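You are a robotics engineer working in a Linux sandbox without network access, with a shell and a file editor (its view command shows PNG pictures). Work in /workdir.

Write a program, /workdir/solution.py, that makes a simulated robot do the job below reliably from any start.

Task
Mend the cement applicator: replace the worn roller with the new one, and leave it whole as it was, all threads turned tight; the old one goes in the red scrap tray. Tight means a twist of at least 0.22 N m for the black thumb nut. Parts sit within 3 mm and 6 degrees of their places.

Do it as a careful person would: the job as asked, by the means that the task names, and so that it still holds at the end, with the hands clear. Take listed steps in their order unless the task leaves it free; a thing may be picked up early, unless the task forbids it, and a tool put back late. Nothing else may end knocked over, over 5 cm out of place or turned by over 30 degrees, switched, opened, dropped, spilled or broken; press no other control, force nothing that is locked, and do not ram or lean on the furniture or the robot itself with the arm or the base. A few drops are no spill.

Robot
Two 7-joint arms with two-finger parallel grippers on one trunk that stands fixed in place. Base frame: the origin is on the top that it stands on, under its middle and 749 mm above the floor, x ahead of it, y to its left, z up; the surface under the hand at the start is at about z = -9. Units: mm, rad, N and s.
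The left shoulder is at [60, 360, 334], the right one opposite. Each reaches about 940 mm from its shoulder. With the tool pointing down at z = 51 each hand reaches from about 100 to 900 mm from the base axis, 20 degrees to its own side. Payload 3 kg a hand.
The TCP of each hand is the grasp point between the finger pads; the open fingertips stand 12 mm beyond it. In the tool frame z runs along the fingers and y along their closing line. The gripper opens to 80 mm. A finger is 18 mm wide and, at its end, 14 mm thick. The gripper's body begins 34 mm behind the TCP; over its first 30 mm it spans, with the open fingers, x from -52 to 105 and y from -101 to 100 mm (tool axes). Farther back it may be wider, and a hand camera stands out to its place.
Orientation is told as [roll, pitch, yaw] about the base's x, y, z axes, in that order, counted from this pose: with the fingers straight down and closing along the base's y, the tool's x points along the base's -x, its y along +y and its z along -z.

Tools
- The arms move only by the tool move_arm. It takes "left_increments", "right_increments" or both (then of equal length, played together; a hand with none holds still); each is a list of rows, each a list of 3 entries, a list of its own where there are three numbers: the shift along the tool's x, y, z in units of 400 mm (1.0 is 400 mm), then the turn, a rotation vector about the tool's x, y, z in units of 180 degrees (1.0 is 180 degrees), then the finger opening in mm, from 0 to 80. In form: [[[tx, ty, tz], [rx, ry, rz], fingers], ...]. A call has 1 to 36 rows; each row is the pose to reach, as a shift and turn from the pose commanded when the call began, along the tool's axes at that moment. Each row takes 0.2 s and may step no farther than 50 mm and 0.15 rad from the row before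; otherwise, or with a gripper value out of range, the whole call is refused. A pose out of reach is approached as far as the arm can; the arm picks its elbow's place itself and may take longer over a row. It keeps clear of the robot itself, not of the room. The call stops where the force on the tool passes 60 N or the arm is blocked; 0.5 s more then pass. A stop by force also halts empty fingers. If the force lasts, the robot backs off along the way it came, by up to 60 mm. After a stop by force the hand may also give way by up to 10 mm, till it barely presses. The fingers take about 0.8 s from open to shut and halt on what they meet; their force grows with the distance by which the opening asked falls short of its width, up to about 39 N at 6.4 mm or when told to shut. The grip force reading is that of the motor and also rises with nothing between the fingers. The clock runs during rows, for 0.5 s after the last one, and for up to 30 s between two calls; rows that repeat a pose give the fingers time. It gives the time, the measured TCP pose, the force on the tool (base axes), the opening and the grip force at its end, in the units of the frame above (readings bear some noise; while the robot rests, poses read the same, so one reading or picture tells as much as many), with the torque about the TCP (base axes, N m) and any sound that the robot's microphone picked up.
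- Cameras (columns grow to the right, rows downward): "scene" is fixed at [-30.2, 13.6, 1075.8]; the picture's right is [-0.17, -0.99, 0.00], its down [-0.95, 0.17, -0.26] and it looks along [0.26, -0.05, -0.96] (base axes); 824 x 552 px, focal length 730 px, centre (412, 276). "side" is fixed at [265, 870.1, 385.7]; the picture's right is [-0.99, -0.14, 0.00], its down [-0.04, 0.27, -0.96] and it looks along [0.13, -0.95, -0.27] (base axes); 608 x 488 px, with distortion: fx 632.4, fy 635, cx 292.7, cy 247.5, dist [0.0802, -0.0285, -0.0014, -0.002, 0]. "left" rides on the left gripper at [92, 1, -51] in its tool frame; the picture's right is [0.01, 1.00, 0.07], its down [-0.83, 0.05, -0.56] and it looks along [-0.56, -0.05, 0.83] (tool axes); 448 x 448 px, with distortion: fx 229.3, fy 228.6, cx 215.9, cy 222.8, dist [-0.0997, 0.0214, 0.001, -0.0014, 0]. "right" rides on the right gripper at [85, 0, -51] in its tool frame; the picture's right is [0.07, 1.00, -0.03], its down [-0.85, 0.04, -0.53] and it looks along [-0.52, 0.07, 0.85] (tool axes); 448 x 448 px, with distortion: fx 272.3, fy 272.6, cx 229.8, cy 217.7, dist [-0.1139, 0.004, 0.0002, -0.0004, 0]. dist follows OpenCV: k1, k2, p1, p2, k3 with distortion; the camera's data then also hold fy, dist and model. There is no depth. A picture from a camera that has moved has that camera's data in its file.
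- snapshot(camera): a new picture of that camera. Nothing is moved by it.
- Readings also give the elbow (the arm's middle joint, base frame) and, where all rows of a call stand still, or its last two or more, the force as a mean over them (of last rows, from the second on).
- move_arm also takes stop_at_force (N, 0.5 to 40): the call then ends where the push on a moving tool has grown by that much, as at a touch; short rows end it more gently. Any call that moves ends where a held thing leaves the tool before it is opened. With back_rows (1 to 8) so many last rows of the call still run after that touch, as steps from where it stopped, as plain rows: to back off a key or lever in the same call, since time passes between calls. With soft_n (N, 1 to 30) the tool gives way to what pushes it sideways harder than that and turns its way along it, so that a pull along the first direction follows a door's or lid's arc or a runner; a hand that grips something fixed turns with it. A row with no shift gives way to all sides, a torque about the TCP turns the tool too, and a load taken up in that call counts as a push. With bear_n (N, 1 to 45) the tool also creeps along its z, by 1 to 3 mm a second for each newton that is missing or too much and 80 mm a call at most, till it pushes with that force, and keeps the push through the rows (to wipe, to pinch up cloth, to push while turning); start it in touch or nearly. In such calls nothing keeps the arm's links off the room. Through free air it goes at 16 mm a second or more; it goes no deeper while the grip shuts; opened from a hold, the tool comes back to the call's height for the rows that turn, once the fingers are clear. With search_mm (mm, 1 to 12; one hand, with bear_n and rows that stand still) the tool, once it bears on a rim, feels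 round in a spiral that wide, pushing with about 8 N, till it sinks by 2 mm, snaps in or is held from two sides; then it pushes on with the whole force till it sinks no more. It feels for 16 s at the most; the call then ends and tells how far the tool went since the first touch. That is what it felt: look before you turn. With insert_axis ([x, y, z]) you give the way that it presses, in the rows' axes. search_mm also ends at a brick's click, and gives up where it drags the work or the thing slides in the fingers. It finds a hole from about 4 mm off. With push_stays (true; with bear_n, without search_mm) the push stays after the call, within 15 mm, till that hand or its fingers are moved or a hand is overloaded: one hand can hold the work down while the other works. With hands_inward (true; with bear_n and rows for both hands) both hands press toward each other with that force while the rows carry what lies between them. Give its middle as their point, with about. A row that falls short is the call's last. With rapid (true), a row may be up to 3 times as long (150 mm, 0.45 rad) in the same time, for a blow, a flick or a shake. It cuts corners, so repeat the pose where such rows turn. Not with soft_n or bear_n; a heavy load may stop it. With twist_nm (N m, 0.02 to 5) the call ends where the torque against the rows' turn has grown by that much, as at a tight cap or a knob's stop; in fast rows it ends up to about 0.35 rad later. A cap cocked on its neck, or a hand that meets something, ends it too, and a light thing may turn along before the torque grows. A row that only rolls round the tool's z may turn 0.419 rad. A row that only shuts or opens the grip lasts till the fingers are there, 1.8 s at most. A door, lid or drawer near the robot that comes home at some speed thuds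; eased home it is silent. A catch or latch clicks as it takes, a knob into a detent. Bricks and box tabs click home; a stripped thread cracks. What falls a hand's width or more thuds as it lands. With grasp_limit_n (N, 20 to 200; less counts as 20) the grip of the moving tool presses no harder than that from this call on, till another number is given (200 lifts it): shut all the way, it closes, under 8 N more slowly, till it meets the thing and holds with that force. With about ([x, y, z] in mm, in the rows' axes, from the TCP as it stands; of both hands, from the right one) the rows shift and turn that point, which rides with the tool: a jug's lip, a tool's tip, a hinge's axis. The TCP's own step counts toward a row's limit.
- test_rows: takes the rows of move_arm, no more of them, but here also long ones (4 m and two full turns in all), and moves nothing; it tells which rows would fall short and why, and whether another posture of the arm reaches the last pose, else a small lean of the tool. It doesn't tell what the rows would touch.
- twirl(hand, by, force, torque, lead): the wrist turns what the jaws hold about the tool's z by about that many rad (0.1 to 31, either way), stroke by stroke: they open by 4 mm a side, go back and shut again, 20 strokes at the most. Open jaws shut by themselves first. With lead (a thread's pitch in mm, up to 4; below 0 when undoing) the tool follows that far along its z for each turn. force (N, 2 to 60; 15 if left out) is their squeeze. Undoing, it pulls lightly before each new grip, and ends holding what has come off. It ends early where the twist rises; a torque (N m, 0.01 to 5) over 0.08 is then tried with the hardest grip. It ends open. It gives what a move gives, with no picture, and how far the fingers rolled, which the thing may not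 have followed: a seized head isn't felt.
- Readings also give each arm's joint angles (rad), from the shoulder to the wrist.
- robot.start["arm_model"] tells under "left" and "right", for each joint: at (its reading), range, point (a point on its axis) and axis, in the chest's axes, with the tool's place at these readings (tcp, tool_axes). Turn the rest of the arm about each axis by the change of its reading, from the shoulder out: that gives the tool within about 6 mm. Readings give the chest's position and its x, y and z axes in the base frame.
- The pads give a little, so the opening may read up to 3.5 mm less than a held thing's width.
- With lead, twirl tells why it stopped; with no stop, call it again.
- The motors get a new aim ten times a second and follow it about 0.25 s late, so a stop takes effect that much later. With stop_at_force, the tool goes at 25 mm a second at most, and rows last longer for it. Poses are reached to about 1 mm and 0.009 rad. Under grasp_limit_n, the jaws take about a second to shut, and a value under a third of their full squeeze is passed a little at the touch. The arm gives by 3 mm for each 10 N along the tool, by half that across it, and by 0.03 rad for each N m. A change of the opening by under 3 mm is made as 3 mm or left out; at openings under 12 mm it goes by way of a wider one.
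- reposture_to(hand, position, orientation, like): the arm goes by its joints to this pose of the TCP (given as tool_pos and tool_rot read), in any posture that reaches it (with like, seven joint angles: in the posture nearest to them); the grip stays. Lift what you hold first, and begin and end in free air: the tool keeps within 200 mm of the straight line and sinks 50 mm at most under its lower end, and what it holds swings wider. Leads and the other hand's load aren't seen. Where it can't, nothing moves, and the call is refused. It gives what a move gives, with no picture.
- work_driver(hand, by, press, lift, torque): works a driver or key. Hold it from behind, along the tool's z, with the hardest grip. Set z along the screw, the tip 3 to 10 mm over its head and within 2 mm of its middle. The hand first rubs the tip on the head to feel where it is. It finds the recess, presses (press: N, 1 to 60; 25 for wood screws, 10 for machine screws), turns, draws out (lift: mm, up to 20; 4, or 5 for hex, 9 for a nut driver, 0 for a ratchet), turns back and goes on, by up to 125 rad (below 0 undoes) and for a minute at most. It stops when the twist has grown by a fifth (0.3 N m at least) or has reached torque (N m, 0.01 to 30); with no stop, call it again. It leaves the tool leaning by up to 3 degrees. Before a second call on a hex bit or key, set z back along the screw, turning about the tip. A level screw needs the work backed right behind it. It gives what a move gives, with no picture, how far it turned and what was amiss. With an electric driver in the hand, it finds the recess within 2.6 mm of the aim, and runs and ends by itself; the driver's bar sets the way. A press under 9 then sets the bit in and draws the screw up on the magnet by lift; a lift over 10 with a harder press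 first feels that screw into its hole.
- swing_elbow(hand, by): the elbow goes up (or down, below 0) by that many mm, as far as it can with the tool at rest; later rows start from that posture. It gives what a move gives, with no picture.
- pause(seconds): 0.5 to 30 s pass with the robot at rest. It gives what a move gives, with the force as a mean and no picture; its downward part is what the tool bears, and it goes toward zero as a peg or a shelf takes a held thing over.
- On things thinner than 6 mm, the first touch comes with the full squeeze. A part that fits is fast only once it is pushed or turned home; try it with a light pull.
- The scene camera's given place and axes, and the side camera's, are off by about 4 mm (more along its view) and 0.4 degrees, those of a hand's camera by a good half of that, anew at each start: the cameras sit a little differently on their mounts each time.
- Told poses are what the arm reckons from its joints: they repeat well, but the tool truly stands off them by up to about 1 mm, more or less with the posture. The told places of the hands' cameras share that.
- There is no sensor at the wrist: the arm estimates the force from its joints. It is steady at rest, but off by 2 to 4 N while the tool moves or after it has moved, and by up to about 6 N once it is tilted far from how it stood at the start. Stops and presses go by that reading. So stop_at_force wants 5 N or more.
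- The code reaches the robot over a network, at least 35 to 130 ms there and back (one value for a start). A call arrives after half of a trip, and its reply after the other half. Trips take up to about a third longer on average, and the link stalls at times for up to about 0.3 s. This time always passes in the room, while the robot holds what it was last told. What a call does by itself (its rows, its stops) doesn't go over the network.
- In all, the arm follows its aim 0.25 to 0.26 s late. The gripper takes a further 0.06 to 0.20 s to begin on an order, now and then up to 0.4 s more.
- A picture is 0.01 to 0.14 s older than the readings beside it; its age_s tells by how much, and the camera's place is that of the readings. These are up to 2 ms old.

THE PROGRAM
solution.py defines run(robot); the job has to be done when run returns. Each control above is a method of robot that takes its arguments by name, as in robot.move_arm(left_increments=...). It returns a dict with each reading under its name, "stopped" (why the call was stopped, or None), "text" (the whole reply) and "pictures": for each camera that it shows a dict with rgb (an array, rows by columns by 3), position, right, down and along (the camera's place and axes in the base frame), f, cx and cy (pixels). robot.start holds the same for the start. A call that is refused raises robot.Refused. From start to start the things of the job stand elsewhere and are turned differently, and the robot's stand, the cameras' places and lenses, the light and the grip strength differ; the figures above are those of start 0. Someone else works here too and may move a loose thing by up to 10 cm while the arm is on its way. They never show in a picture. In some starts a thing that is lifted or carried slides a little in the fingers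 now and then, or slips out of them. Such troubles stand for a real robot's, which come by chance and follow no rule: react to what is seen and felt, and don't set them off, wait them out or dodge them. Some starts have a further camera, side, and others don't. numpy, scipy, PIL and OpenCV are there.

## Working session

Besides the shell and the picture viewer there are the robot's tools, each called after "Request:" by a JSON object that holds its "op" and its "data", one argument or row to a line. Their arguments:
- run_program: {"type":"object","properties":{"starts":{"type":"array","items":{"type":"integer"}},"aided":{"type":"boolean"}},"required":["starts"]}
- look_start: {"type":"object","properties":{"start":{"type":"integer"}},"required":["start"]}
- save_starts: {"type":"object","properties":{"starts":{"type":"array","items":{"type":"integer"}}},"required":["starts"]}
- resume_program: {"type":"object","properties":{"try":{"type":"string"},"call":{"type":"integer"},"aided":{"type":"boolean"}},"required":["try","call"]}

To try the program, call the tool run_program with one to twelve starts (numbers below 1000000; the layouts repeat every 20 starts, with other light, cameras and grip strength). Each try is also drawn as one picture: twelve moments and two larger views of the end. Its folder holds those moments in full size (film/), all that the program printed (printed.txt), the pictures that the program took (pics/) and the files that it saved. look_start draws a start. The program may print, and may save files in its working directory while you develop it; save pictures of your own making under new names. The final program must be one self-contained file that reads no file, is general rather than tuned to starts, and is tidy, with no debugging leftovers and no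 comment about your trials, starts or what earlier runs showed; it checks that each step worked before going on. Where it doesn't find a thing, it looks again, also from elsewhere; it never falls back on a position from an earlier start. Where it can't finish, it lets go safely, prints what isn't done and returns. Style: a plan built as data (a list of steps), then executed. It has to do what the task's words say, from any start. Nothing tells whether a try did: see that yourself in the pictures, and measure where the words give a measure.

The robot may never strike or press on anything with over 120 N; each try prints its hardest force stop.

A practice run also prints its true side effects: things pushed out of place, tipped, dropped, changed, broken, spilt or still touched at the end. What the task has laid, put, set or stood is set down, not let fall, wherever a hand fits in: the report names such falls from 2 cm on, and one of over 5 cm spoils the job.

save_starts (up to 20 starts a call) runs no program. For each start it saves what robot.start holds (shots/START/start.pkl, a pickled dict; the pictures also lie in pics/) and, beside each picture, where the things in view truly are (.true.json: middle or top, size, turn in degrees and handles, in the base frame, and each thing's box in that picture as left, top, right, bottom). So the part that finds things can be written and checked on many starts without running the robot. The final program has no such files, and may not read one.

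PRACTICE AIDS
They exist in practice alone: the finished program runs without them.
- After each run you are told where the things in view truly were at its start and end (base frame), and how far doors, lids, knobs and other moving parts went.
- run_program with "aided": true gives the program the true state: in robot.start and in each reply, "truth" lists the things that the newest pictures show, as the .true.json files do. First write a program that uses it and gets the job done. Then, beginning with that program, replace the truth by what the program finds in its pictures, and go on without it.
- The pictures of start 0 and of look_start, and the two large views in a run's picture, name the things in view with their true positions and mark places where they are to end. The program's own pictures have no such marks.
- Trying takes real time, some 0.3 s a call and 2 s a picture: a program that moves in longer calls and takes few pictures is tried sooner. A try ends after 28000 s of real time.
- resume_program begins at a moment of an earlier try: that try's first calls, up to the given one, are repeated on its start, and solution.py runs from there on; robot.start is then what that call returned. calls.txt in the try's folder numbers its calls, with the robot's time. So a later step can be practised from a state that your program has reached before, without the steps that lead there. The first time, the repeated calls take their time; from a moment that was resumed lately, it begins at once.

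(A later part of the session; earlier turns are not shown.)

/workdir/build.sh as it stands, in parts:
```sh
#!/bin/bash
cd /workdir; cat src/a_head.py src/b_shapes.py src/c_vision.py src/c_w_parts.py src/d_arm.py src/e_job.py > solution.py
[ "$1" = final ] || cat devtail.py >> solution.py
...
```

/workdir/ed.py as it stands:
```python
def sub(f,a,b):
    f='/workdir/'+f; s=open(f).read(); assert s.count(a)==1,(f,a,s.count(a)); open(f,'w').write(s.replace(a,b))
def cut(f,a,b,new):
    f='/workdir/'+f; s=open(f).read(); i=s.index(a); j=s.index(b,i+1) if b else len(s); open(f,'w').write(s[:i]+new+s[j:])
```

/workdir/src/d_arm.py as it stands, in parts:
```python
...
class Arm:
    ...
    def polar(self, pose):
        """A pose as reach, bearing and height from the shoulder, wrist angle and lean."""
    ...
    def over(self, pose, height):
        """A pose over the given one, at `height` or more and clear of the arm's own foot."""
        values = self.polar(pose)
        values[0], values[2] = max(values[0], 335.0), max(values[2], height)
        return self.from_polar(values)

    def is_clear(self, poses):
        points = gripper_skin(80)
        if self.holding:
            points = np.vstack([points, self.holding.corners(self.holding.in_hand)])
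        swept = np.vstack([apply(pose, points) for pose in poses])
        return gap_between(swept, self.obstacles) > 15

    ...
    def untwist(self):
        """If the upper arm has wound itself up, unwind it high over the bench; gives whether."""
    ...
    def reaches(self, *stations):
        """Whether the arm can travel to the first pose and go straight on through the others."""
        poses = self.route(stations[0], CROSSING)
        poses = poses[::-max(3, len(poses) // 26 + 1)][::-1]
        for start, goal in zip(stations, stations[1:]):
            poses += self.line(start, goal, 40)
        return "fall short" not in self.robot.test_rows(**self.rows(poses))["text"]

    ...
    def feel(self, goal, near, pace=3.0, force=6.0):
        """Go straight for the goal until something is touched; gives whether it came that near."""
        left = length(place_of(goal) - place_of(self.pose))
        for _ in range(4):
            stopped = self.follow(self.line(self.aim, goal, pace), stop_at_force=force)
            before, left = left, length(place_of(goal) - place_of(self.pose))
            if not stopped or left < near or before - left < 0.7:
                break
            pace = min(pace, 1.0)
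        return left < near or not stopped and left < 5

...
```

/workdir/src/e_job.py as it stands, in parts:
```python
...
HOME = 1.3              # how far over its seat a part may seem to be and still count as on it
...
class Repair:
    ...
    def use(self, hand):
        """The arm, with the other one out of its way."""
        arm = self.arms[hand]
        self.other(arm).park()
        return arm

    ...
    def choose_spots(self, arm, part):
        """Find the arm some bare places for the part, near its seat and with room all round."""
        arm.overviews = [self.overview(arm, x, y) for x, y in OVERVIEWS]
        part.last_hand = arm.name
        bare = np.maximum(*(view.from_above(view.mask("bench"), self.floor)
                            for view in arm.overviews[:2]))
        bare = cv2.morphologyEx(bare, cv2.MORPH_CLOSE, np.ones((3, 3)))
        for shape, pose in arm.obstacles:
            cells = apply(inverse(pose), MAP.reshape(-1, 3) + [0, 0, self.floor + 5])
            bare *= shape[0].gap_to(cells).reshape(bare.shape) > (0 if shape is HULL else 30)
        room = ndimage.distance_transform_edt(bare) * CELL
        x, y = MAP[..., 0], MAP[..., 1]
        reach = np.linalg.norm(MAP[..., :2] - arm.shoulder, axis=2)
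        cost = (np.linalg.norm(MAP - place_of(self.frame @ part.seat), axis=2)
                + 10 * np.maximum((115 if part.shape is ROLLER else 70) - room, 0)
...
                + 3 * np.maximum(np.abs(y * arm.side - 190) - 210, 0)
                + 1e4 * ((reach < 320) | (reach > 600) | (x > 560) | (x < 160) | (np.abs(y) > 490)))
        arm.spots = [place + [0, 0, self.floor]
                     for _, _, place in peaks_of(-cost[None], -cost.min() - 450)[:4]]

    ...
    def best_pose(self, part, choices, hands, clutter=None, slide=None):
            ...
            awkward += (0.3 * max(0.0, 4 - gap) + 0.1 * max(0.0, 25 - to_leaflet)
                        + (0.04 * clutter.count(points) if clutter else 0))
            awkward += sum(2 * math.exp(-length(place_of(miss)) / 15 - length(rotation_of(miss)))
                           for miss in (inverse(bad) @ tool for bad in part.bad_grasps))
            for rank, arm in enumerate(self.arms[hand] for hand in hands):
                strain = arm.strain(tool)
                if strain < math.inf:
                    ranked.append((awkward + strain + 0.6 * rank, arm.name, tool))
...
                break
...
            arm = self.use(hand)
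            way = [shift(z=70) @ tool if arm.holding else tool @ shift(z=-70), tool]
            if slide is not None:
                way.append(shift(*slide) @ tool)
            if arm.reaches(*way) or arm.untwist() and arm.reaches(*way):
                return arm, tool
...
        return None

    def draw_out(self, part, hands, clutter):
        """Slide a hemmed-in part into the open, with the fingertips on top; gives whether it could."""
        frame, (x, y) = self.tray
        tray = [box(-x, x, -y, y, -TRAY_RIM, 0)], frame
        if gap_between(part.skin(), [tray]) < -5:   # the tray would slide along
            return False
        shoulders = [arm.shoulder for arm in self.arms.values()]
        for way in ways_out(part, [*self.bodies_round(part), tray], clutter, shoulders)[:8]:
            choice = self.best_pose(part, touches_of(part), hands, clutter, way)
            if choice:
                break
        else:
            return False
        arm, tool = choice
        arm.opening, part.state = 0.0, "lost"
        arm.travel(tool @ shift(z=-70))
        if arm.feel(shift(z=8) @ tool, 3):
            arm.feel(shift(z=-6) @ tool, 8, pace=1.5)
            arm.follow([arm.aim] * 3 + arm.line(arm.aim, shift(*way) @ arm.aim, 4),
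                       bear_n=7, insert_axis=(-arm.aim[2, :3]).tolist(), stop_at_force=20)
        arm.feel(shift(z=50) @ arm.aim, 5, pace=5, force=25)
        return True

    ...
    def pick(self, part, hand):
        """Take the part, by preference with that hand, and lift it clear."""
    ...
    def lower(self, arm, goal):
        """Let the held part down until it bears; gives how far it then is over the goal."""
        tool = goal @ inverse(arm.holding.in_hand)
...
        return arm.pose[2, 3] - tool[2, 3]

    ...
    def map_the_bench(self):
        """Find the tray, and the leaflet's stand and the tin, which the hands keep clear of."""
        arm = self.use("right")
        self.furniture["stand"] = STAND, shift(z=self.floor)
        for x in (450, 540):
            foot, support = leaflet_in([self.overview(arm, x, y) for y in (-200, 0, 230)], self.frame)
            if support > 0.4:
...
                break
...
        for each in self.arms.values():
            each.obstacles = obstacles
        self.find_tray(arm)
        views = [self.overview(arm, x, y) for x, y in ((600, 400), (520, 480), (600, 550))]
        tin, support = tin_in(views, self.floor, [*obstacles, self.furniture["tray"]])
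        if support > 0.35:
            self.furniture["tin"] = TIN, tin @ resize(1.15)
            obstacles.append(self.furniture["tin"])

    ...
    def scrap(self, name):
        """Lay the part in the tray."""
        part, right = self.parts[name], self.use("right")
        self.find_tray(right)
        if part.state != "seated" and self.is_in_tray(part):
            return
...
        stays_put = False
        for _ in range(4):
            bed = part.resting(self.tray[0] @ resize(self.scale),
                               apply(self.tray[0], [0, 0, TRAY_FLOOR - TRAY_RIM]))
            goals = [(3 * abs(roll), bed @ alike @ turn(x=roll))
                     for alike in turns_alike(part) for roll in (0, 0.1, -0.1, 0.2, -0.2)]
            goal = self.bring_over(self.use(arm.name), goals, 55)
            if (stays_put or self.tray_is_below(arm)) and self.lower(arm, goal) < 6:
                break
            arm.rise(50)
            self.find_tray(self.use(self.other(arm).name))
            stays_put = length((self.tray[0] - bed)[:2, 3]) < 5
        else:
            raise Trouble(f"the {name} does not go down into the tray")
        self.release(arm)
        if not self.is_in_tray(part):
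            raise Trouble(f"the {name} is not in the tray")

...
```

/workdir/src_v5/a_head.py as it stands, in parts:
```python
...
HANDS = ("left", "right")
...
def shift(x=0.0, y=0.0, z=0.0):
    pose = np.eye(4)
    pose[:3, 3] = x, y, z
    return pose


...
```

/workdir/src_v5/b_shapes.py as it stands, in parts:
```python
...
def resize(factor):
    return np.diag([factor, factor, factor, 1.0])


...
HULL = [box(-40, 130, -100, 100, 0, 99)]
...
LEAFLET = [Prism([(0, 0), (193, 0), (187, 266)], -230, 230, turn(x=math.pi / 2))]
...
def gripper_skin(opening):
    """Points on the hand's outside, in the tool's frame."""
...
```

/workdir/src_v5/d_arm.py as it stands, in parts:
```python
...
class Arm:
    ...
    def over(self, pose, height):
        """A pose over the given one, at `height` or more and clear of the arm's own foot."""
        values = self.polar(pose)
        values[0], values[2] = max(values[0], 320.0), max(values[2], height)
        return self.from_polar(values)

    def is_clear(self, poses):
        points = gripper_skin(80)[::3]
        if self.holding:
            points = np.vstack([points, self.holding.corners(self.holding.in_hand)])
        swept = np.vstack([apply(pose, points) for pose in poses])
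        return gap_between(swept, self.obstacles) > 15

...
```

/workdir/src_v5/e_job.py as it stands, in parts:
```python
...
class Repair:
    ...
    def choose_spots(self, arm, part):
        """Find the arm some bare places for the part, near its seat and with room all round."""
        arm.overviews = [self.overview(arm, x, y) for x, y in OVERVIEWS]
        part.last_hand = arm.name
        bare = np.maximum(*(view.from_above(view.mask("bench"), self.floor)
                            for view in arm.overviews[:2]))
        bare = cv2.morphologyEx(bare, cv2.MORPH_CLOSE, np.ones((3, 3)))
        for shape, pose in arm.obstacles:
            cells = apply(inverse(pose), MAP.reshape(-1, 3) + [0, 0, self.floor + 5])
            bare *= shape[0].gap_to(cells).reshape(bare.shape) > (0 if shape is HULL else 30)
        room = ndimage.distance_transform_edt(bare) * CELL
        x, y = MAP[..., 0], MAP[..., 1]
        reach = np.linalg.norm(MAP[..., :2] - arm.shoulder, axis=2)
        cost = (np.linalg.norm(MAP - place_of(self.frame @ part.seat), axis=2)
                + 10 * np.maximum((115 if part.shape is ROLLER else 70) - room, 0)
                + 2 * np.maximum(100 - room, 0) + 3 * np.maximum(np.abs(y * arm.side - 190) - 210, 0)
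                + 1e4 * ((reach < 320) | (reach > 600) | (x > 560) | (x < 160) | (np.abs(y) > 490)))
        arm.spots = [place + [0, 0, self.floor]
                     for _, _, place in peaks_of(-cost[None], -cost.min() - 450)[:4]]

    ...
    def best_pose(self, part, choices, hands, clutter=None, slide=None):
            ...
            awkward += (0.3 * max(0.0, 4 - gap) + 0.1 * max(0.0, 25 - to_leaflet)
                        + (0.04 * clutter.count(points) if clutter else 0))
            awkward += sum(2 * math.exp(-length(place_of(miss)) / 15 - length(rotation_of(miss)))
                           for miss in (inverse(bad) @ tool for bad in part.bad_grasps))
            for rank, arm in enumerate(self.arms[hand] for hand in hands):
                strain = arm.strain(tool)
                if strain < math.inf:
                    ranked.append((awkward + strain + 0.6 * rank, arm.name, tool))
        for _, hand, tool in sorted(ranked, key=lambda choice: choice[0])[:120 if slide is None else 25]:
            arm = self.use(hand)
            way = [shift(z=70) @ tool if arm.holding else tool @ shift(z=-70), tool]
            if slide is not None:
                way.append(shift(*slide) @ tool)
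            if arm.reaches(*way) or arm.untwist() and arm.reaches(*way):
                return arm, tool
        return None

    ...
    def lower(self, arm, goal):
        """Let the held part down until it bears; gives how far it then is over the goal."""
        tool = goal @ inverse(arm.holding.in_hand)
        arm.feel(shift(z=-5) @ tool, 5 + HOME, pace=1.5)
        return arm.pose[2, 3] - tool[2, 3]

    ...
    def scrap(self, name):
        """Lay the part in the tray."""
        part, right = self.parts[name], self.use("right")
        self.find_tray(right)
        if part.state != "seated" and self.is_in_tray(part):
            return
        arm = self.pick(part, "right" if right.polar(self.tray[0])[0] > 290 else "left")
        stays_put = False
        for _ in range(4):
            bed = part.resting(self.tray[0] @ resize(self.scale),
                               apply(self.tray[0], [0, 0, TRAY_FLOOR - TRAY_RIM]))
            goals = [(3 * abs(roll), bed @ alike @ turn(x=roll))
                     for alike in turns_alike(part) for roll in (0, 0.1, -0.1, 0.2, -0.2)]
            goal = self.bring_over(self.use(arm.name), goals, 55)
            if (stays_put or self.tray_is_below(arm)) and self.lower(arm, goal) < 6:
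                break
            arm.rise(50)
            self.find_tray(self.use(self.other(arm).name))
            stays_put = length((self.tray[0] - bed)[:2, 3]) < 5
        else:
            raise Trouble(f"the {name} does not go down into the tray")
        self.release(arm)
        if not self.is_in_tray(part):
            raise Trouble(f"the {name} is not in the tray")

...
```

```bash
cd /workdir && rm -rf src_v5 && cp -r src src_v5 && cat > e1.py <<'E'
from ed import *
sub('src/e_job.py','''                self.furniture["leaflet"] = LEAFLET, foot
                break
        else:
            foot = self.frame @ shift(110) @ resize(1.3)
        obstacles = [(HULL, self.frame), (LEAFLET, foot)]
''','''                self.furniture["leaflet"] = LEAFLET, foot @ resize(1.1)
                break
        anywhere_beyond = LEAFLET, self.frame @ shift(110) @ resize(1.3)
        obstacles = [(HULL, self.frame), self.furniture.get("leaflet", anywhere_beyond)]
''')
sub('src/d_arm.py',"points = gripper_skin(80)[::3]","points = gripper_skin(80)")
sub('src/d_arm.py',"max(values[0], 320.0)","max(values[0], 335.0)")
sub('src/e_job.py','''        arm.feel(shift(z=-5) @ tool, 5 + HOME, pace=1.5)
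''','''        if arm.feel(shift(z=2.5) @ tool, 1, pace=1.5):
            arm.feel(shift(z=-5) @ tool, 5 + HOME, pace=0.6)
''')
sub('src/e_job.py','''        arm = self.pick(part, "right" if right.polar(self.tray[0])[0] > 290 else "left")
''','''        far, near = (self.arms[hand].polar(self.tray[0])[0] for hand in HANDS)
        arm = self.pick(part, "right" if near - 290 > (760 - far) / 2.5 else "left")
''')
sub('src/e_job.py','''                + 2 * np.maximum(100 - room, 0) + 3 * np.maximum(np.abs(y * arm.side - 190) - 210, 0)
''','''                + 2 * np.maximum(100 - room, 0) + 2 * np.maximum(360 - reach, 0)
                + 3 * np.maximum(np.abs(y * arm.side - 190) - 210, 0)
''')
cut('src/e_job.py','        for _, hand, tool in sorted(ranked','    def draw_out','''        for _ in range(100 if slide is None else 20):
            if not ranked:
                break
            _, hand, tool = min(ranked, key=lambda choice: choice[0])
            arm = self.use(hand)
            way = [shift(z=70) @ tool if arm.holding else tool @ shift(z=-70), tool]
            if slide is not None:
                way.append(shift(*slide) @ tool)
            if arm.reaches(*way) or arm.untwist() and arm.reaches(*way):
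                return arm, tool
            ranked = [choice for choice in ranked if choice[1] != hand
                      or np.abs((choice[2] - tool) * [80, 80, 80, 1]).max() > 13]
        return None

''')
E
python3 e1.py && ./build.sh && W=200 ./lg.sh 019_start29 "STEP take off left cap" 16 | cut -c1-170; W=170 ./lg.sh 019_start33 "slipped" 60 | grep -v "# move_arm\|places" | cut -c1-160 | head -24
```

```text
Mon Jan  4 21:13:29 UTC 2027
 595.6 c258 v71 STEP take off left cap cpu 31
 600.5 c260 v71 < best_pose (left,[238.11 117.87 77.99] y-5.8 zx-0.0 zy0.0) tests 5
 610.8 c266 v74 < choose_spots . [[160.0, 55.0], [370.0, 445.0], [437.5, 107.5], [435.0, 77.5]]
 622.3 c269 v75 < confirm . [267.62 114.73 69.81] y-5.5 zx-0.0 zy0.0 t0 marks n1 max0.92 last0.92 TRUE [268.0, 115.0, 70.0] y-96.0 t0 err [-0.38 -0.27 -0.19]
 632.4 c277 v76 < confirm . [267.21 114.72 69.84] y-5.8 zx-0.0 zy0.0 t0 marks n1 max0.84 last0.84 TRUE [268.0, 115.0, 70.0] y-96.0 t0 err [-0.79 -0.28 -0.16]
 637.0 c280 v77 < measure_in_hand True [-29.16 -0.13 -8.36] y180.0 zx-0.3 zy-0.0 w23.5 marks n1 max0.89 last0.89 TRUE [267.0, 115.0, 105.0] y-95.0 t0 err [ 0.27 0.23 -0.4
 637.0 c280 v77 < pick left 
 637.0 c280 v77 < best_pose . tests 5
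 637.0 c280 v77 ! set_down Trouble('no way to put the left cap down is clear and in reach')
 641.3 c282 v77 < best_pose (left,[384.47 470.32 13.95] y-120.0 zx-0.0 zy0.0) tests 6
 654.9 c285 v78 < measure_in_hand True [-29.23 -0.46 -7.91] y-179.9 zx-0.1 zy-0.0 w23.5 marks n1 max0.92 last0.92 TRUE [370.0, 445.0, 41.0] y150.0 t0 err [-0.51 -0.26 -0.
 661.0 c286 v78 # move_arm {'saf': 6.0} stopped in row 26: touch [384.9, 471.1, 14.0] [0.1, -1.4, -2.1] 23.5 j [-0.46 0. 1.12]
 661.0 c286 v78 < lower 0.68 F[0.1, -1.4, -2.1] [384.9 471.1 14. ] y-120.0 zx0.1 zy0.1
 664.6 c289 v79 < confirm . [370.02 445.58 5.36] y-120.3 zx0.0 zy0.0 t0 marks n1 max0.97 last0.97 TRUE [370.0, 446.0, 5.0] y150.0 t0 err [ 0.02 -0.42 0.36]
 674.3 c295 v82 STEP scrap worn roller cpu 36
 686.5 c300 v84 < find_tray . ([ 254.75 -244.15 38.69] y79.9 zx0.0 zy0.0,[128.24 69.92])
 575.5 c255 v74 ! set_down Trouble('the left cap slipped out of the fingers')
 614.1 c274 v83 < examine . [441.63 281.24 4.14] y159.9 zx-0.0 zy90.0 t90 marks n62 max0.92 last0.91 TRUE [442.0, 281.0, 5.0] y-20.0 t90 err [-0.37 0.24 -0.86]
 614.1 c274 v83 < search . 
 614.1 c274 v83 STEP scrap worn roller cpu 46
 640.9 c279 v85 < find_tray . ([ 343.4 -246. 33.09] y85.5 zx0.0 zy0.0,[125.94 66.07])
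 640.9 c280 v85 < best_pose (right,[317.04 9.82 51.8 ] y-86.6 zx-0.0 zy0.0) tests 7
 652.5 c286 v88 < choose_spots . [[495.0, -455.0], [490.0, -307.5], [492.5, -340.0], [352.5, -490.0]]
 659.7 c288 v89 < confirm . [316.88 10.37 47.8 ] y93.3 zx-0.0 zy-0.0 t0 marks n1 max0.79 last0.79 TRUE [317.0, 9.0, 48.0] y-87.0 t0 err [-0.12 1.37 -0.2 ]
 669.4 c296 v90 < confirm . [316.6 9.89 47.87] y93.4 zx-0.0 zy0.0 t0 marks n1 max0.71 last0.71 TRUE [317.0, 9.0, 48.0] y-87.0 t0 err [-0.4 0.89 -0.13]
 675.3 c299 v91 < measure_in_hand True [-0.14 0.52 -3.42] y0.2 zx-0.4 zy-0.0 w39.6 marks n1 max0.78 last0.78 TRUE [317.0, 9.0, 83.0] y-87.0 t0 err [-0.02 1.04 0
 675.3 c299 v91 < pick right 
 675.3 c300 v91 < best_pose (right,[ 343.93 -245.93 20.94] y-94.7 zx-0.4 zy0.0) tests 8
 679.3 c302 v92 < measure_in_hand True [-0.49 0.31 -2.63] y0.2 zx-0.1 zy-0.0 w39.6 marks n1 max0.82 last0.82 TRUE [344.0, -247.0, 88.0] y-95.0 t1 err [-0.43 0.3
 682.5 c306 v93 < measure_in_hand True [-0.14 0.34 -2.94] y0.1 zx-0.1 zy-0.0 w39.6 marks n1 max0.86 last0.86 TRUE [344.0, -246.0, 71.0] y-95.0 t0 err [-0.66 0.6
 682.5 c306 v93 < bring_over [ 343.4 -246. 17.52] y85.5 zx-0.0 zy0.0 
 682.5 c307 v94 < tray_is_below True 
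 692.4 c310 v94 < lower 1.45 F[0.5, -0.4, -1.5] [ 343.3 -245.5 21.9] y-94.8 zx-0.2 zy0.2
 706.0 c318 v97 < is_in_tray True 
 706.0 c318 v97 STEP seat new roller cpu 50
 728.8 c328 v100 < best_pose (left,[279.2 322.57 17.44] y155.6 zx17.2 zy0.0) tests 10
 738.4 c334 v103 < choose_spots . [[557.5, 375.0], [360.0, 477.5], [560.0, 252.5], [462.5, 192.5]]
 744.7 c336 v104 < confirm . [277.38 323.3 13.63] y155.4 zx-0.0 zy0.0 t0 marks n3 max0.91 last0.91 TRUE [278.0, 323.0, 14.0] y-25.0 t0 err [-0.62 0.3 -0.37]
 754.4 c344 v105 < confirm . [277.17 323. 13.62] y155.4 zx-0.0 zy0.0 t0 marks n1 max0.76 last0.76 TRUE [278.0, 323.0, 14.0] y-25.0 t0 err [-0.83 -0. -0.38]
 759.4 c347 v106 < measure_in_hand True [ 0.83 0.34 -4.04] y179.9 zx-16.3 zy0.1 w40.0 marks n1 max0.78 last0.78 TRUE [289.0, 318.0, 53.0] y-24.0 t1 err [-0.2 -0
```

Request:
{"op": "run_program", "data": {
  "starts": [40,42,43,44,45,48,51,57,50,55,41,53],
  "aided": true
}}

```text
start 40: the program ran to its end; ended at 2040 s after 939 calls; force stops 0; side effects: none; picture: runs/020_start40/film.png
truly, at the start (base frame, mm): new roller middle [234.0, 221.0, 12.0], turned 39.0 degrees; bearing cap middle [336.0, 91.0, 62.0], turned -91.0 degrees; bearing cap middle [334.0, -58.0, 62.0], turned -91.0 degrees; black thumb nut middle [360.0, 91.0, 78.0], turned -91.0 degrees; black thumb nut middle [358.0, -58.0, 78.0], turned -91.0 degrees; worn roller middle [335.0, 17.0, 48.0], turned -91.0 degrees; applicator scrap top [329.0, -276.0, -5.0], turned -87.0 degrees; roller rest middle [389.0, 249.0, 7.0], turned -74.0 degrees; applicator leaflet middle [606.0, 50.0, 113.0], turned -91.0 degrees; red scrap tray middle [329.0, -276.0, 10.0], turned -87.0 degrees; sealed thinner tin middle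 [662.0, -460.0, 57.0], turned -8.0 degrees
truly, at the end (base frame, mm): new roller middle [335.0, 17.0, 48.0], turned 89.0 degrees; bearing cap middle [336.0, 91.0, 62.0], turned -90.0 degrees; bearing cap middle [334.0, -58.0, 62.0], turned 89.0 degrees; black thumb nut middle [360.0, 91.0, 78.0], turned 140.0 degrees; black thumb nut middle [358.0, -58.0, 78.0], turned 171.0 degrees; worn roller middle [336.0, -274.0, 16.0], turned -87.0 degrees; applicator scrap top [329.0, -276.0, -5.0], turned -87.0 degrees
take off right cap: the right cap slipped out of the fingers
screw on right nut: the right nut is not where it was
screw on right nut: the right nut did not run down its thread
The applicator is mended, and the worn roller is in the scrap tray.

start 42: the program ran to its end; ended at 1416 s after 651 calls; force stops 0; side effects: none; picture: runs/020_start42/film.png
truly, at the start (base frame, mm): new roller middle [379.0, 190.0, 16.0], turned -151.0 degrees; bearing cap middle [278.0, 79.0, 64.0], turned -88.0 degrees; bearing cap middle [283.0, -67.0, 64.0], turned -88.0 degrees; black thumb nut middle [302.0, 79.0, 80.0], turned -88.0 degrees; black thumb nut middle [306.0, -66.0, 80.0], turned -88.0 degrees; worn roller middle [281.0, 6.0, 50.0], turned -88.0 degrees; applicator scrap top [308.0, -281.0, -2.0], turned -87.0 degrees; applicator leaflet middle [644.0, -113.0, 125.0], turned -83.0 degrees; red scrap tray middle [308.0, -281.0, 14.0], turned -87.0 degrees; sealed thinner tin middle [643.0, -523.0, 55.0], turned -22.0 degrees; roller rest middle [322.0, 277.0, 11.0], turned -88.0 degrees
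truly, at the end (base frame, mm): new roller middle [281.0, 6.0, 50.0], turned 92.0 degrees; bearing cap middle [279.0, 78.0, 64.0], turned -88.0 degrees; bearing cap middle [283.0, -67.0, 64.0], turned -88.0 degrees; black thumb nut middle [302.0, 79.0, 80.0], turned 89.0 degrees; black thumb nut middle [306.0, -66.0, 80.0], turned 47.0 degrees; worn roller middle [314.0, -280.0, 19.0], turned -87.0 degrees; applicator scrap top [308.0, -281.0, -2.0], turned -87.0 degrees; sealed thinner tin middle [643.0, -523.0, 55.0], turned -22.0 degrees
The applicator is mended, and the worn roller is in the scrap tray.

start 43: the program ran to its end; ended at 1999 s after 902 calls; force stops 0; side effects: none; picture: runs/020_start43/film.png
truly, at the start (base frame, mm): new roller middle [490.0, 250.0, 17.0], turned 114.0 degrees; bearing cap middle [335.0, 105.0, 68.0], turned -96.0 degrees; bearing cap middle [318.0, -47.0, 68.0], turned -96.0 degrees; black thumb nut middle [359.0, 103.0, 88.0], turned -106.0 degrees; black thumb nut middle [342.0, -50.0, 87.0], turned 55.0 degrees; worn roller middle [326.0, 29.0, 54.0], turned -96.0 degrees; applicator scrap top [333.0, -238.0, -1.0], turned -82.0 degrees; applicator leaflet middle [586.0, -88.0, 120.0], turned -93.0 degrees; roller rest middle [371.0, 305.0, 12.0], turned -132.0 degrees; red scrap tray middle [333.0, -238.0, 15.0], turned -82.0 degrees; sealed thinner tin middle [685.0, -498.0, 58.0], turned -43.0 degrees
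truly, at the end (base frame, mm): new roller middle [326.0, 30.0, 54.0], turned 84.0 degrees; bearing cap middle [335.0, 105.0, 68.0], turned -96.0 degrees; bearing cap middle [317.0, -48.0, 68.0], turned -96.0 degrees; black thumb nut middle [359.0, 103.0, 85.0], turned -49.0 degrees; black thumb nut middle [342.0, -50.0, 85.0], turned 41.0 degrees; worn roller middle [340.0, -237.0, 21.0], turned -82.0 degrees; applicator scrap top [333.0, -238.0, -1.0], turned -82.0 degrees
take off left nut: the left nut slipped out of the fingers
seat new roller: the new roller does not sit in its place
screw on right nut: the right nut is not where it was
The applicator is mended, and the worn roller is in the scrap tray.

start 44: the program ran to its end; ended at 1703 s after 791 calls; force stops 0; side effects: none; picture: runs/020_start44/film.png
truly, at the start (base frame, mm): new roller middle [236.0, 292.0, 19.0], turned 44.0 degrees; bearing cap middle [339.0, 129.0, 66.0], turned -96.0 degrees; bearing cap middle [325.0, -11.0, 66.0], turned -96.0 degrees; black thumb nut middle [362.0, 127.0, 82.0], turned -96.0 degrees; black thumb nut middle [347.0, -14.0, 82.0], turned 139.0 degrees; worn roller middle [332.0, 59.0, 53.0], turned -96.0 degrees; applicator scrap top [322.0, -232.0, 3.0], turned -94.0 degrees; applicator leaflet middle [567.0, 0.0, 130.0], turned -107.0 degrees; roller rest middle [442.0, 335.0, 14.0], turned -66.0 degrees; red scrap tray middle [322.0, -232.0, 20.0], turned -94.0 degrees; sealed thinner tin middle [617.0, -413.0, 63.0], turned -5.0 degrees
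truly, at the end (base frame, mm): new roller middle [331.0, 59.0, 53.0], turned 84.0 degrees; bearing cap middle [339.0, 129.0, 66.0], turned -96.0 degrees; bearing cap middle [324.0, -11.0, 66.0], turned -96.0 degrees; black thumb nut middle [362.0, 127.0, 82.0], turned 157.0 degrees; black thumb nut middle [347.0, -14.0, 82.0], turned 48.0 degrees; worn roller middle [330.0, -233.0, 23.0], turned -94.0 degrees; applicator scrap top [322.0, -233.0, 3.0], turned -94.0 degrees; sealed thinner tin middle [617.0, -413.0, 63.0], turned -5.0 degrees; roller rest middle [442.0, 335.0, 14.0], turned -66.0 degrees
take off right cap: the right cap slipped out of the fingers
screw on left nut: the left nut is not where it was
The applicator is mended, and the worn roller is in the scrap tray.

start 45: the program ran to its end; ended at 1416 s after 664 calls; force stops 0; side effects: none; picture: runs/020_start45/film.png
truly, at the start (base frame, mm): new roller middle [371.0, 245.0, 20.0], turned 161.0 degrees; bearing cap middle [320.0, 114.0, 67.0], turned -84.0 degrees; bearing cap middle [336.0, -46.0, 67.0], turned -84.0 degrees; black thumb nut middle [346.0, 116.0, 85.0], turned -84.0 degrees; black thumb nut middle [361.0, -44.0, 86.0], turned -150.0 degrees; worn roller middle [328.0, 34.0, 52.0], turned -84.0 degrees; applicator scrap top [371.0, -259.0, -6.0], turned -73.0 degrees; sealed thinner tin middle [763.0, -380.0, 54.0], turned -1.0 degrees; red scrap tray middle [371.0, -259.0, 9.0], turned -73.0 degrees; applicator leaflet middle [648.0, 94.0, 121.0], turned -95.0 degrees; roller rest middle [352.0, 275.0, 8.0], turned -112.0 degrees
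truly, at the end (base frame, mm): new roller middle [328.0, 32.0, 52.0], turned 96.0 degrees; bearing cap middle [320.0, 114.0, 67.0], turned -84.0 degrees; bearing cap middle [335.0, -47.0, 67.0], turned -85.0 degrees; black thumb nut middle [346.0, 116.0, 85.0], turned -30.0 degrees; black thumb nut middle [361.0, -44.0, 85.0], turned -39.0 degrees; worn roller middle [377.0, -259.0, 17.0], turned -73.0 degrees; applicator scrap top [371.0, -259.0, -6.0], turned -73.0 degrees
seat left cap: the left cap is not where it was
The applicator is mended, and the worn roller is in the scrap tray.

start 48: the program ran to its end; ended at 1417 s after 668 calls; force stops 0; side effects: none; picture: runs/020_start48/film.png
truly, at the start (base frame, mm): new roller middle [382.0, 291.0, 21.0], turned -16.0 degrees; bearing cap middle [312.0, 32.0, 67.0], turned -93.0 degrees; bearing cap middle [305.0, -114.0, 67.0], turned -93.0 degrees; black thumb nut middle [335.0, 31.0, 86.0], turned -12.0 degrees; black thumb nut middle [329.0, -115.0, 84.0], turned -10.0 degrees; worn roller middle [309.0, -41.0, 53.0], turned -93.0 degrees; applicator scrap top [320.0, -330.0, 0.0], turned -105.0 degrees; applicator leaflet middle [577.0, -126.0, 129.0], turned -103.0 degrees; sealed thinner tin middle [607.0, -583.0, 59.0], turned 44.0 degrees; roller rest middle [311.0, 317.0, 13.0], turned -98.0 degrees; red scrap tray middle [320.0, -330.0, 16.0], turned -105.0 degrees
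truly, at the end (base frame, mm): new roller middle [309.0, -41.0, 53.0], turned -93.0 degrees; bearing cap middle [312.0, 33.0, 67.0], turned -93.0 degrees; bearing cap middle [306.0, -114.0, 67.0], turned -93.0 degrees; black thumb nut middle [335.0, 31.0, 83.0], turned -36.0 degrees; black thumb nut middle [329.0, -115.0, 83.0], turned 51.0 degrees; worn roller middle [316.0, -329.0, 21.0], turned -105.0 degrees; applicator scrap top [320.0, -330.0, 0.0], turned -105.0 degrees; sealed thinner tin middle [607.0, -583.0, 59.0], turned 44.0 degrees; red scrap tray middle [320.0, -330.0, 16.0], turned -105.0 degrees; roller rest middle [311.0, 318.0, 13.0], turned -98.0 degrees
The applicator is mended, and the worn roller is in the scrap tray.

start 51: the program ran to its end; ended at 1535 s after 707 calls; force stops 0; side effects: none; picture: runs/020_start51/film.png
truly, at the start (base frame, mm): new roller middle [333.0, 334.0, 25.0], turned -130.0 degrees; bearing cap middle [305.0, 134.0, 68.0], turned -95.0 degrees; bearing cap middle [291.0, -12.0, 68.0], turned -95.0 degrees; black thumb nut middle [328.0, 131.0, 84.0], turned -95.0 degrees; black thumb nut middle [315.0, -14.0, 86.0], turned 37.0 degrees; worn roller middle [298.0, 61.0, 55.0], turned -95.0 degrees; applicator scrap top [309.0, -214.0, 3.0], turned -100.0 degrees; applicator leaflet middle [629.0, -28.0, 138.0], turned -88.0 degrees; roller rest middle [328.0, 319.0, 15.0], turned -59.0 degrees; sealed thinner tin middle [660.0, -462.0, 60.0], turned 35.0 degrees; red scrap tray middle [309.0, -214.0, 20.0], turned -100.0 degrees
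truly, at the end (base frame, mm): new roller middle [299.0, 62.0, 55.0], turned -95.0 degrees; bearing cap middle [305.0, 133.0, 68.0], turned -95.0 degrees; bearing cap middle [291.0, -11.0, 68.0], turned -96.0 degrees; black thumb nut middle [328.0, 131.0, 84.0], turned -2.0 degrees; black thumb nut middle [315.0, -14.0, 84.0], turned 7.0 degrees; worn roller middle [305.0, -215.0, 24.0], turned -101.0 degrees; applicator scrap top [310.0, -214.0, 3.0], turned -100.0 degrees; roller rest middle [328.0, 319.0, 15.0], turned -59.0 degrees
seat new roller: the new roller is not where it was
The applicator is mended, and the worn roller is in the scrap tray.

start 57: the program ran to its end; ended at 1502 s after 710 calls; force stops 2, the hardest at 92 N; side effects: none; picture: runs/020_start57/film.png
truly, at the start (base frame, mm): new roller middle [422.0, 210.0, 23.0], turned -22.0 degrees; bearing cap middle [304.0, 77.0, 71.0], turned -97.0 degrees; bearing cap middle [285.0, -75.0, 71.0], turned -97.0 degrees; black thumb nut middle [328.0, 74.0, 90.0], turned 64.0 degrees; black thumb nut middle [309.0, -78.0, 89.0], turned 29.0 degrees; worn roller middle [294.0, 1.0, 57.0], turned -97.0 degrees; applicator scrap top [273.0, -251.0, 1.0], turned -101.0 degrees; applicator leaflet middle [600.0, -97.0, 132.0], turned -97.0 degrees; sealed thinner tin middle [587.0, -471.0, 61.0], turned 53.0 degrees; roller rest middle [354.0, 207.0, 15.0], turned -68.0 degrees
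truly, at the end (base frame, mm): new roller middle [294.0, 0.0, 57.0], turned -97.0 degrees; bearing cap middle [304.0, 77.0, 71.0], turned -97.0 degrees; bearing cap middle [285.0, -75.0, 71.0], turned -97.0 degrees; black thumb nut middle [328.0, 74.0, 88.0], turned 14.0 degrees; black thumb nut middle [309.0, -78.0, 88.0], turned 92.0 degrees; worn roller middle [281.0, -253.0, 24.0], turned -101.0 degrees; applicator scrap top [273.0, -251.0, 1.0], turned -101.0 degrees; sealed thinner tin middle [587.0, -471.0, 61.0], turned 53.0 degrees
take off right nut: something lies where the right nut was to go
The applicator is mended, and the worn roller is in the scrap tray.

start 50: the program ran to its end; ended at 3413 s after 1287 calls; force stops 2, the hardest at 62 N; side effects: none; picture: runs/020_start50/film.png
truly, at the start (base frame, mm): new roller middle [95.0, 184.0, 19.0], turned 22.0 degrees; bearing cap middle [274.0, 89.0, 70.0], turned -95.0 degrees; bearing cap middle [261.0, -62.0, 70.0], turned -95.0 degrees; black thumb nut middle [298.0, 87.0, 87.0], turned 18.0 degrees; black thumb nut middle [285.0, -64.0, 86.0], turned -95.0 degrees; worn roller middle [268.0, 14.0, 55.0], turned -95.0 degrees; applicator scrap top [275.0, -271.0, 0.0], turned -101.0 degrees; applicator leaflet middle [545.0, -6.0, 140.0], turned -100.0 degrees; roller rest middle [272.0, 297.0, 19.0], turned -55.0 degrees; red scrap tray middle [275.0, -271.0, 16.0], turned -101.0 degrees; sealed thinner tin middle [645.0, -520.0, 61.0], turned 21.0 degrees
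truly, at the end (base frame, mm): new roller middle [268.0, 14.0, 55.0], turned -95.0 degrees; bearing cap middle [275.0, 90.0, 70.0], turned -94.0 degrees; bearing cap middle [576.0, -346.0, 4.0], turned -45.0 degrees; black thumb nut middle [418.0, 399.0, 6.0], turned -6.0 degrees; black thumb nut middle [440.0, -356.0, 6.0], turned -67.0 degrees; worn roller middle [270.0, -271.0, 22.0], turned -101.0 degrees; applicator scrap top [276.0, -271.0, 0.0], turned -101.0 degrees; sealed thinner tin middle [645.0, -520.0, 61.0], turned 21.0 degrees; roller rest middle [272.0, 297.0, 19.0], turned -55.0 degrees
take off right cap: the right cap slipped out of the fingers
take off right cap: the right cap slipped out of the fingers
seat right cap: no grasp of the right cap is clear and in reach
seat right cap: no grasp of the right cap is clear and in reach
seat right cap: no grasp of the right cap is clear and in reach
seat right cap: no grasp of the right cap is clear and in reach
seat right cap: no grasp of the right cap is clear and in reach
seat right cap: no grasp of the right cap is clear and in reach
seat right cap: no grasp of the right cap is clear and in reach
seat right cap: no grasp of the right cap is clear and in reach
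seat right cap: no grasp of the right cap is clear and in reach
seat right cap: no grasp of the right cap is clear and in reach
seat right cap: no grasp of the right cap is clear and in reach
seat right cap: no grasp of the right cap is clear and in reach
Not done: seat right cap; screw on right nut; screw on left nut; inspect; clear away

start 55: the program ran to its end; ended at 2066 s after 923 calls; force stops 0; side effects: none; picture: runs/020_start55/film.png
truly, at the start (base frame, mm): new roller middle [404.0, 169.0, 14.0], turned -3.0 degrees; bearing cap middle [309.0, 101.0, 68.0], turned -93.0 degrees; bearing cap middle [301.0, -59.0, 68.0], turned -93.0 degrees; black thumb nut middle [335.0, 100.0, 86.0], turned -93.0 degrees; black thumb nut middle [326.0, -60.0, 87.0], turned -30.0 degrees; worn roller middle [305.0, 21.0, 53.0], turned -93.0 degrees; applicator scrap top [327.0, -242.0, -4.0], turned -103.0 degrees; applicator leaflet middle [672.0, -93.0, 131.0], turned -92.0 degrees; roller rest middle [371.0, 289.0, 10.0], turned -93.0 degrees; sealed thinner tin middle [691.0, -470.0, 59.0], turned 50.0 degrees; red scrap tray middle [327.0, -242.0, 12.0], turned -103.0 degrees
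truly, at the end (base frame, mm): new roller middle [305.0, 20.0, 53.0], turned -93.0 degrees; bearing cap middle [309.0, 101.0, 68.0], turned -93.0 degrees; bearing cap middle [300.0, -58.0, 68.0], turned -93.0 degrees; black thumb nut middle [335.0, 100.0, 86.0], turned -59.0 degrees; black thumb nut middle [326.0, -60.0, 86.0], turned 28.0 degrees; worn roller middle [323.0, -239.0, 19.0], turned -102.0 degrees; applicator scrap top [326.0, -241.0, -4.0], turned -103.0 degrees
take off right nut: the right nut slipped out of the fingers
screw on right nut: the right nut is not where it was
screw on right nut: the right nut is not where it was
screw on right nut: the hand met something on its way to the right nut
screw on right nut: something lies where the right nut was to go
The applicator is mended, and the worn roller is in the scrap tray.

start 41: the program ran to its end; ended at 1493 s after 709 calls; force stops 2, the hardest at 126 N; side effects: none; picture: runs/020_start41/film.png
truly, at the start (base frame, mm): new roller middle [220.0, 269.0, 14.0], turned -116.0 degrees; bearing cap middle [295.0, 127.0, 65.0], turned -88.0 degrees; bearing cap middle [301.0, -26.0, 65.0], turned -88.0 degrees; black thumb nut middle [319.0, 128.0, 84.0], turned 143.0 degrees; black thumb nut middle [325.0, -25.0, 82.0], turned -88.0 degrees; worn roller middle [298.0, 50.0, 50.0], turned -88.0 degrees; applicator scrap top [305.0, -232.0, -5.0], turned -84.0 degrees; applicator leaflet middle [615.0, 121.0, 119.0], turned -73.0 degrees; roller rest middle [385.0, 342.0, 9.0], turned -94.0 degrees; red scrap tray middle [305.0, -232.0, 12.0], turned -84.0 degrees
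truly, at the end (base frame, mm): new roller middle [298.0, 51.0, 50.0], turned -88.0 degrees; bearing cap middle [295.0, 126.0, 65.0], turned -88.0 degrees; bearing cap middle [301.0, -26.0, 65.0], turned -88.0 degrees; black thumb nut middle [319.0, 128.0, 82.0], turned -41.0 degrees; black thumb nut middle [325.0, -25.0, 82.0], turned 102.0 degrees; worn roller middle [306.0, -233.0, 17.0], turned -83.0 degrees; applicator scrap top [305.0, -232.0, -5.0], turned -84.0 degrees; roller rest middle [385.0, 342.0, 9.0], turned -94.0 degrees
seat left cap: the left cap is not where it was
The applicator is mended, and the worn roller is in the scrap tray.

start 53: the program ran to its end; ended at 1476 s after 681 calls; force stops 0; side effects: none; picture: runs/020_start53/film.png
truly, at the start (base frame, mm): new roller middle [278.0, 323.0, 14.0], turned -25.0 degrees; bearing cap middle [313.0, 79.0, 61.0], turned -87.0 degrees; bearing cap middle [321.0, -60.0, 61.0], turned -87.0 degrees; black thumb nut middle [335.0, 80.0, 76.0], turned -87.0 degrees; black thumb nut middle [343.0, -59.0, 77.0], turned 25.0 degrees; worn roller middle [317.0, 9.0, 48.0], turned -87.0 degrees; applicator scrap top [342.0, -246.0, -2.0], turned -94.0 degrees; applicator leaflet middle [690.0, -86.0, 134.0], turned -85.0 degrees; roller rest middle [377.0, 277.0, 10.0], turned -108.0 degrees; red scrap tray middle [342.0, -246.0, 13.0], turned -94.0 degrees
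truly, at the end (base frame, mm): new roller middle [318.0, 9.0, 47.0], turned 93.0 degrees; bearing cap middle [313.0, 79.0, 61.0], turned -87.0 degrees; bearing cap middle [322.0, -60.0, 61.0], turned -87.0 degrees; black thumb nut middle [335.0, 80.0, 76.0], turned 81.0 degrees; black thumb nut middle [343.0, -59.0, 76.0], turned 76.0 degrees; worn roller middle [347.0, -245.0, 18.0], turned -94.0 degrees; applicator scrap top [342.0, -246.0, -2.0], turned -94.0 degrees
The applicator is mended, and the worn roller is in the scrap tray.
```

```bash
cd /workdir; for s in 41 57 50; do echo "== $s"; grep -v ' > ' runs/020_start$s/log.txt | grep -B4 -A2 "passed\|was blocked" | sed 's/  */ /g; s/; the commanded pose is now the measured one//; s/(the readings are from after the stop)//; s/out of reach, approached as far as the arm can//; s/marks.*TRUE/T/; s/ err .*//; s/the force on the tool passed its/PASSED/; s/stop_at_force/saf/' | cut -c1-230 | head -34; done
```

```text
== 41
 1313.4 c629 v172 < bring_over [319.73 127.63 89.63] y36.6 zx0.0 zy-0.0 
 1315.5 c630 v172 # move_arm {'saf': 6.0} stopped in row 6 (left hand): touch [320.5, 127.7, 99.0] [-1.3, 1.8, 1.7] 27.8 j [-0.23 0.99 1.24]
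 1316.6 c631 v172 # move_arm {'saf': 6.0} stopped in row 2 (left hand): touch [320.4, 127.6, 99.0] [-1.0, 0.6, 0.1] 27.8 j [-0.23 0.99 1.24]
 1316.6 c631 v172 < lower 3.58 F[-1.0, 0.6, 0.1] [320.4 127.6 99. ] y-146.5 zx-0.2 zy0.1
 1319.1 c632 v172 # move_arm {'bear_n': 6, 'search_mm': 3} the left tool went since the first touch: [0.1, -0.4, -0.6] | stopped in row 3 (left hand): PASSED limit at 126 N  [319.7, 127.2, 93.6] [-0.9, 2.0, -0.4] 28.1 j [-0.28 1.0
 1321.7 c634 v172 # move_arm {'twist_nm': 0.2} stopped in row 5 (left hand): PASSED limit at 93 N  [319.8, 127.8, 92.8] [4.9, 1.7, -19.9] 28.1 j [-0.28 1.01 0.88]
 1321.7 c634 v172 < start_nut left 
 1329.9 c639 v173 < go_to_nut 7.15 [319.73 127.63 88.02] y2.0 zx0.0 zy0.0 t0 T [319.0, 128.0, 88.0] y122.0 t0
== 57
 1019.9 c490 v141 < best_pose (right,[309.19 -78.4 103.27] y33.5 zx-0.1 zy0.0) tests 17
 1030.7 c493 v142 < measure_in_hand True [-0.77 0.11 -6.69] y-7.2 zx-0.5 zy-0.1 w29.7 T [308.0, -78.0, 122.0] y-98.0 t0
 1034.4 c497 v143 < measure_in_hand True [-0.97 -0.05 -6.46] y-7.2 zx-0.4 zy-0.1 w29.7 T [309.0, -78.0, 107.0] y-98.0 t1
 1034.4 c497 v143 < bring_over [309.6 -78.06 96.71] y-153.7 zx-0.0 zy-0.0 
 1037.9 c499 v143 # move_arm {'saf': 6.0} stopped in row 5 (right hand): PASSED limit at 71 N  [308.9, -78.3, 103.4] [2.6, 5.0, -12.0] 29.7 j [ 1.93 -1.06 -2.96]
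 1037.9 c499 v143 < lower 0.22 F[2.6, 5.0, -12.0] [308.9 -78.3 103.4] y33.4 zx-0.5 zy-0.1
 1038.9 c500 v143 # move_arm {} [308.9, -78.3, 103.2] [-10.8, -9.2, 30.8] 29.7 j [ 1.93 -1.06 -2.97]
--
 1292.6 c616 v166 < best_pose (left,[328.1 73.93 103.08] y-151.8 zx-0.3 zy-0.0) tests 19
 1298.8 c618 v167 < measure_in_hand True [ 0.19 -0.11 -7.04] y3.2 zx-0.4 zy0.0 w27.6 T [328.0, 73.0, 122.0] y-173.0 t0
 1301.9 c622 v168 < measure_in_hand True [ 0.2 -0.06 -6.66] y3.2 zx-0.6 zy0.0 w27.6 T [328.0, 74.0, 107.0] y-173.0 t0
 1301.9 c622 v168 < bring_over [328.05 74.04 96.31] y31.4 zx0.0 zy-0.0 
 1305.5 c624 v168 # move_arm {'saf': 6.0} stopped in row 6 (left hand): PASSED limit at 92 N  [328.1, 74.4, 102.5] [2.3, -3.8, 1.0] 27.6 j [-0.96 1.9 0.9 ]
 1305.5 c624 v168 < lower -0.46 F[2.3, -3.8, 1.0] [328.1 74.4 102.5] y-151.9 zx-0.4 zy-0.3
 1309.9 c626 v168 # move_arm {'twist_nm': 0.2} stopped in row 11 (left hand): the torque grew by the amount asked [328.1, 74.5, 102.0] [1.0, -1.8, -0.6] 27.6 j [-1.2 2.09 -0.17]
== 50
 2787.9 c1087 v387 < search . 
 2787.9 c1087 v387 < best_pose . tests 40
 2787.9 c1087 v387 ways [[2.0, 24.0, 0.0], [23.0, -8.0, 0.0], [24.0, 5.0, 0.0], [8.0, 23.0, 0.0]]
 2787.9 c1088 v387 < best_pose (right,[299.11 -5.97 63. ] y180.0 zx-0.0 zy0.0) tests 41
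 2823.6 c1093 v387 # move_arm {'bear_n': 7, 'insert_axis': [1.2246467991473535e-16, -0.0, 1.0], 'saf': 20} stopped in row 6 (right hand): PASSED limit at 62 N  [298.9, -3.7, 54.9] [-1.1, -1.8, 2.1] 10.0 j [0.84 0.11 1.07]
 2826.3 c1094 v387 < draw_out True 
 2837.5 c1100 v390 places [[298.0, -12.0, 30.0], [298.0, 30.0, 24.0], [226.0, 0.0, 24.0], [310.0, -54.0, 90.0]]
--
 2861.3 c1112 v396 < search . 
 2861.3 c1112 v396 < best_pose . tests 41
 2861.3 c1112 v396 ways [[2.0, 24.0, 0.0], [20.0, -14.0, 0.0], [23.0, -8.0, 0.0], [8.0, 23.0, 0.0]]
 2861.3 c1113 v396 < best_pose (right,[299.2 -6.78 63.15] y180.0 zx-0.0 zy0.0) tests 42
 2898.2 c1118 v396 # move_arm {'bear_n': 7, 'insert_axis': [1.2246467991473535e-16, -0.0, 1.0], 'saf': 20} stopped in row 6 (right hand): PASSED limit at 60 N  [298.9, -0.0, 54.8] [-0.3, -1.2, 0.4] 10.0 j [0.87 0.09 1.07]
 2901.0 c1119 v396 < draw_out True 
 2912.2 c1125 v399 places [[298.0, -12.0, 30.0], [298.0, 30.0, 18.0], [226.0, 0.0, 24.0], [304.0, -54.0, 84.0]]
```

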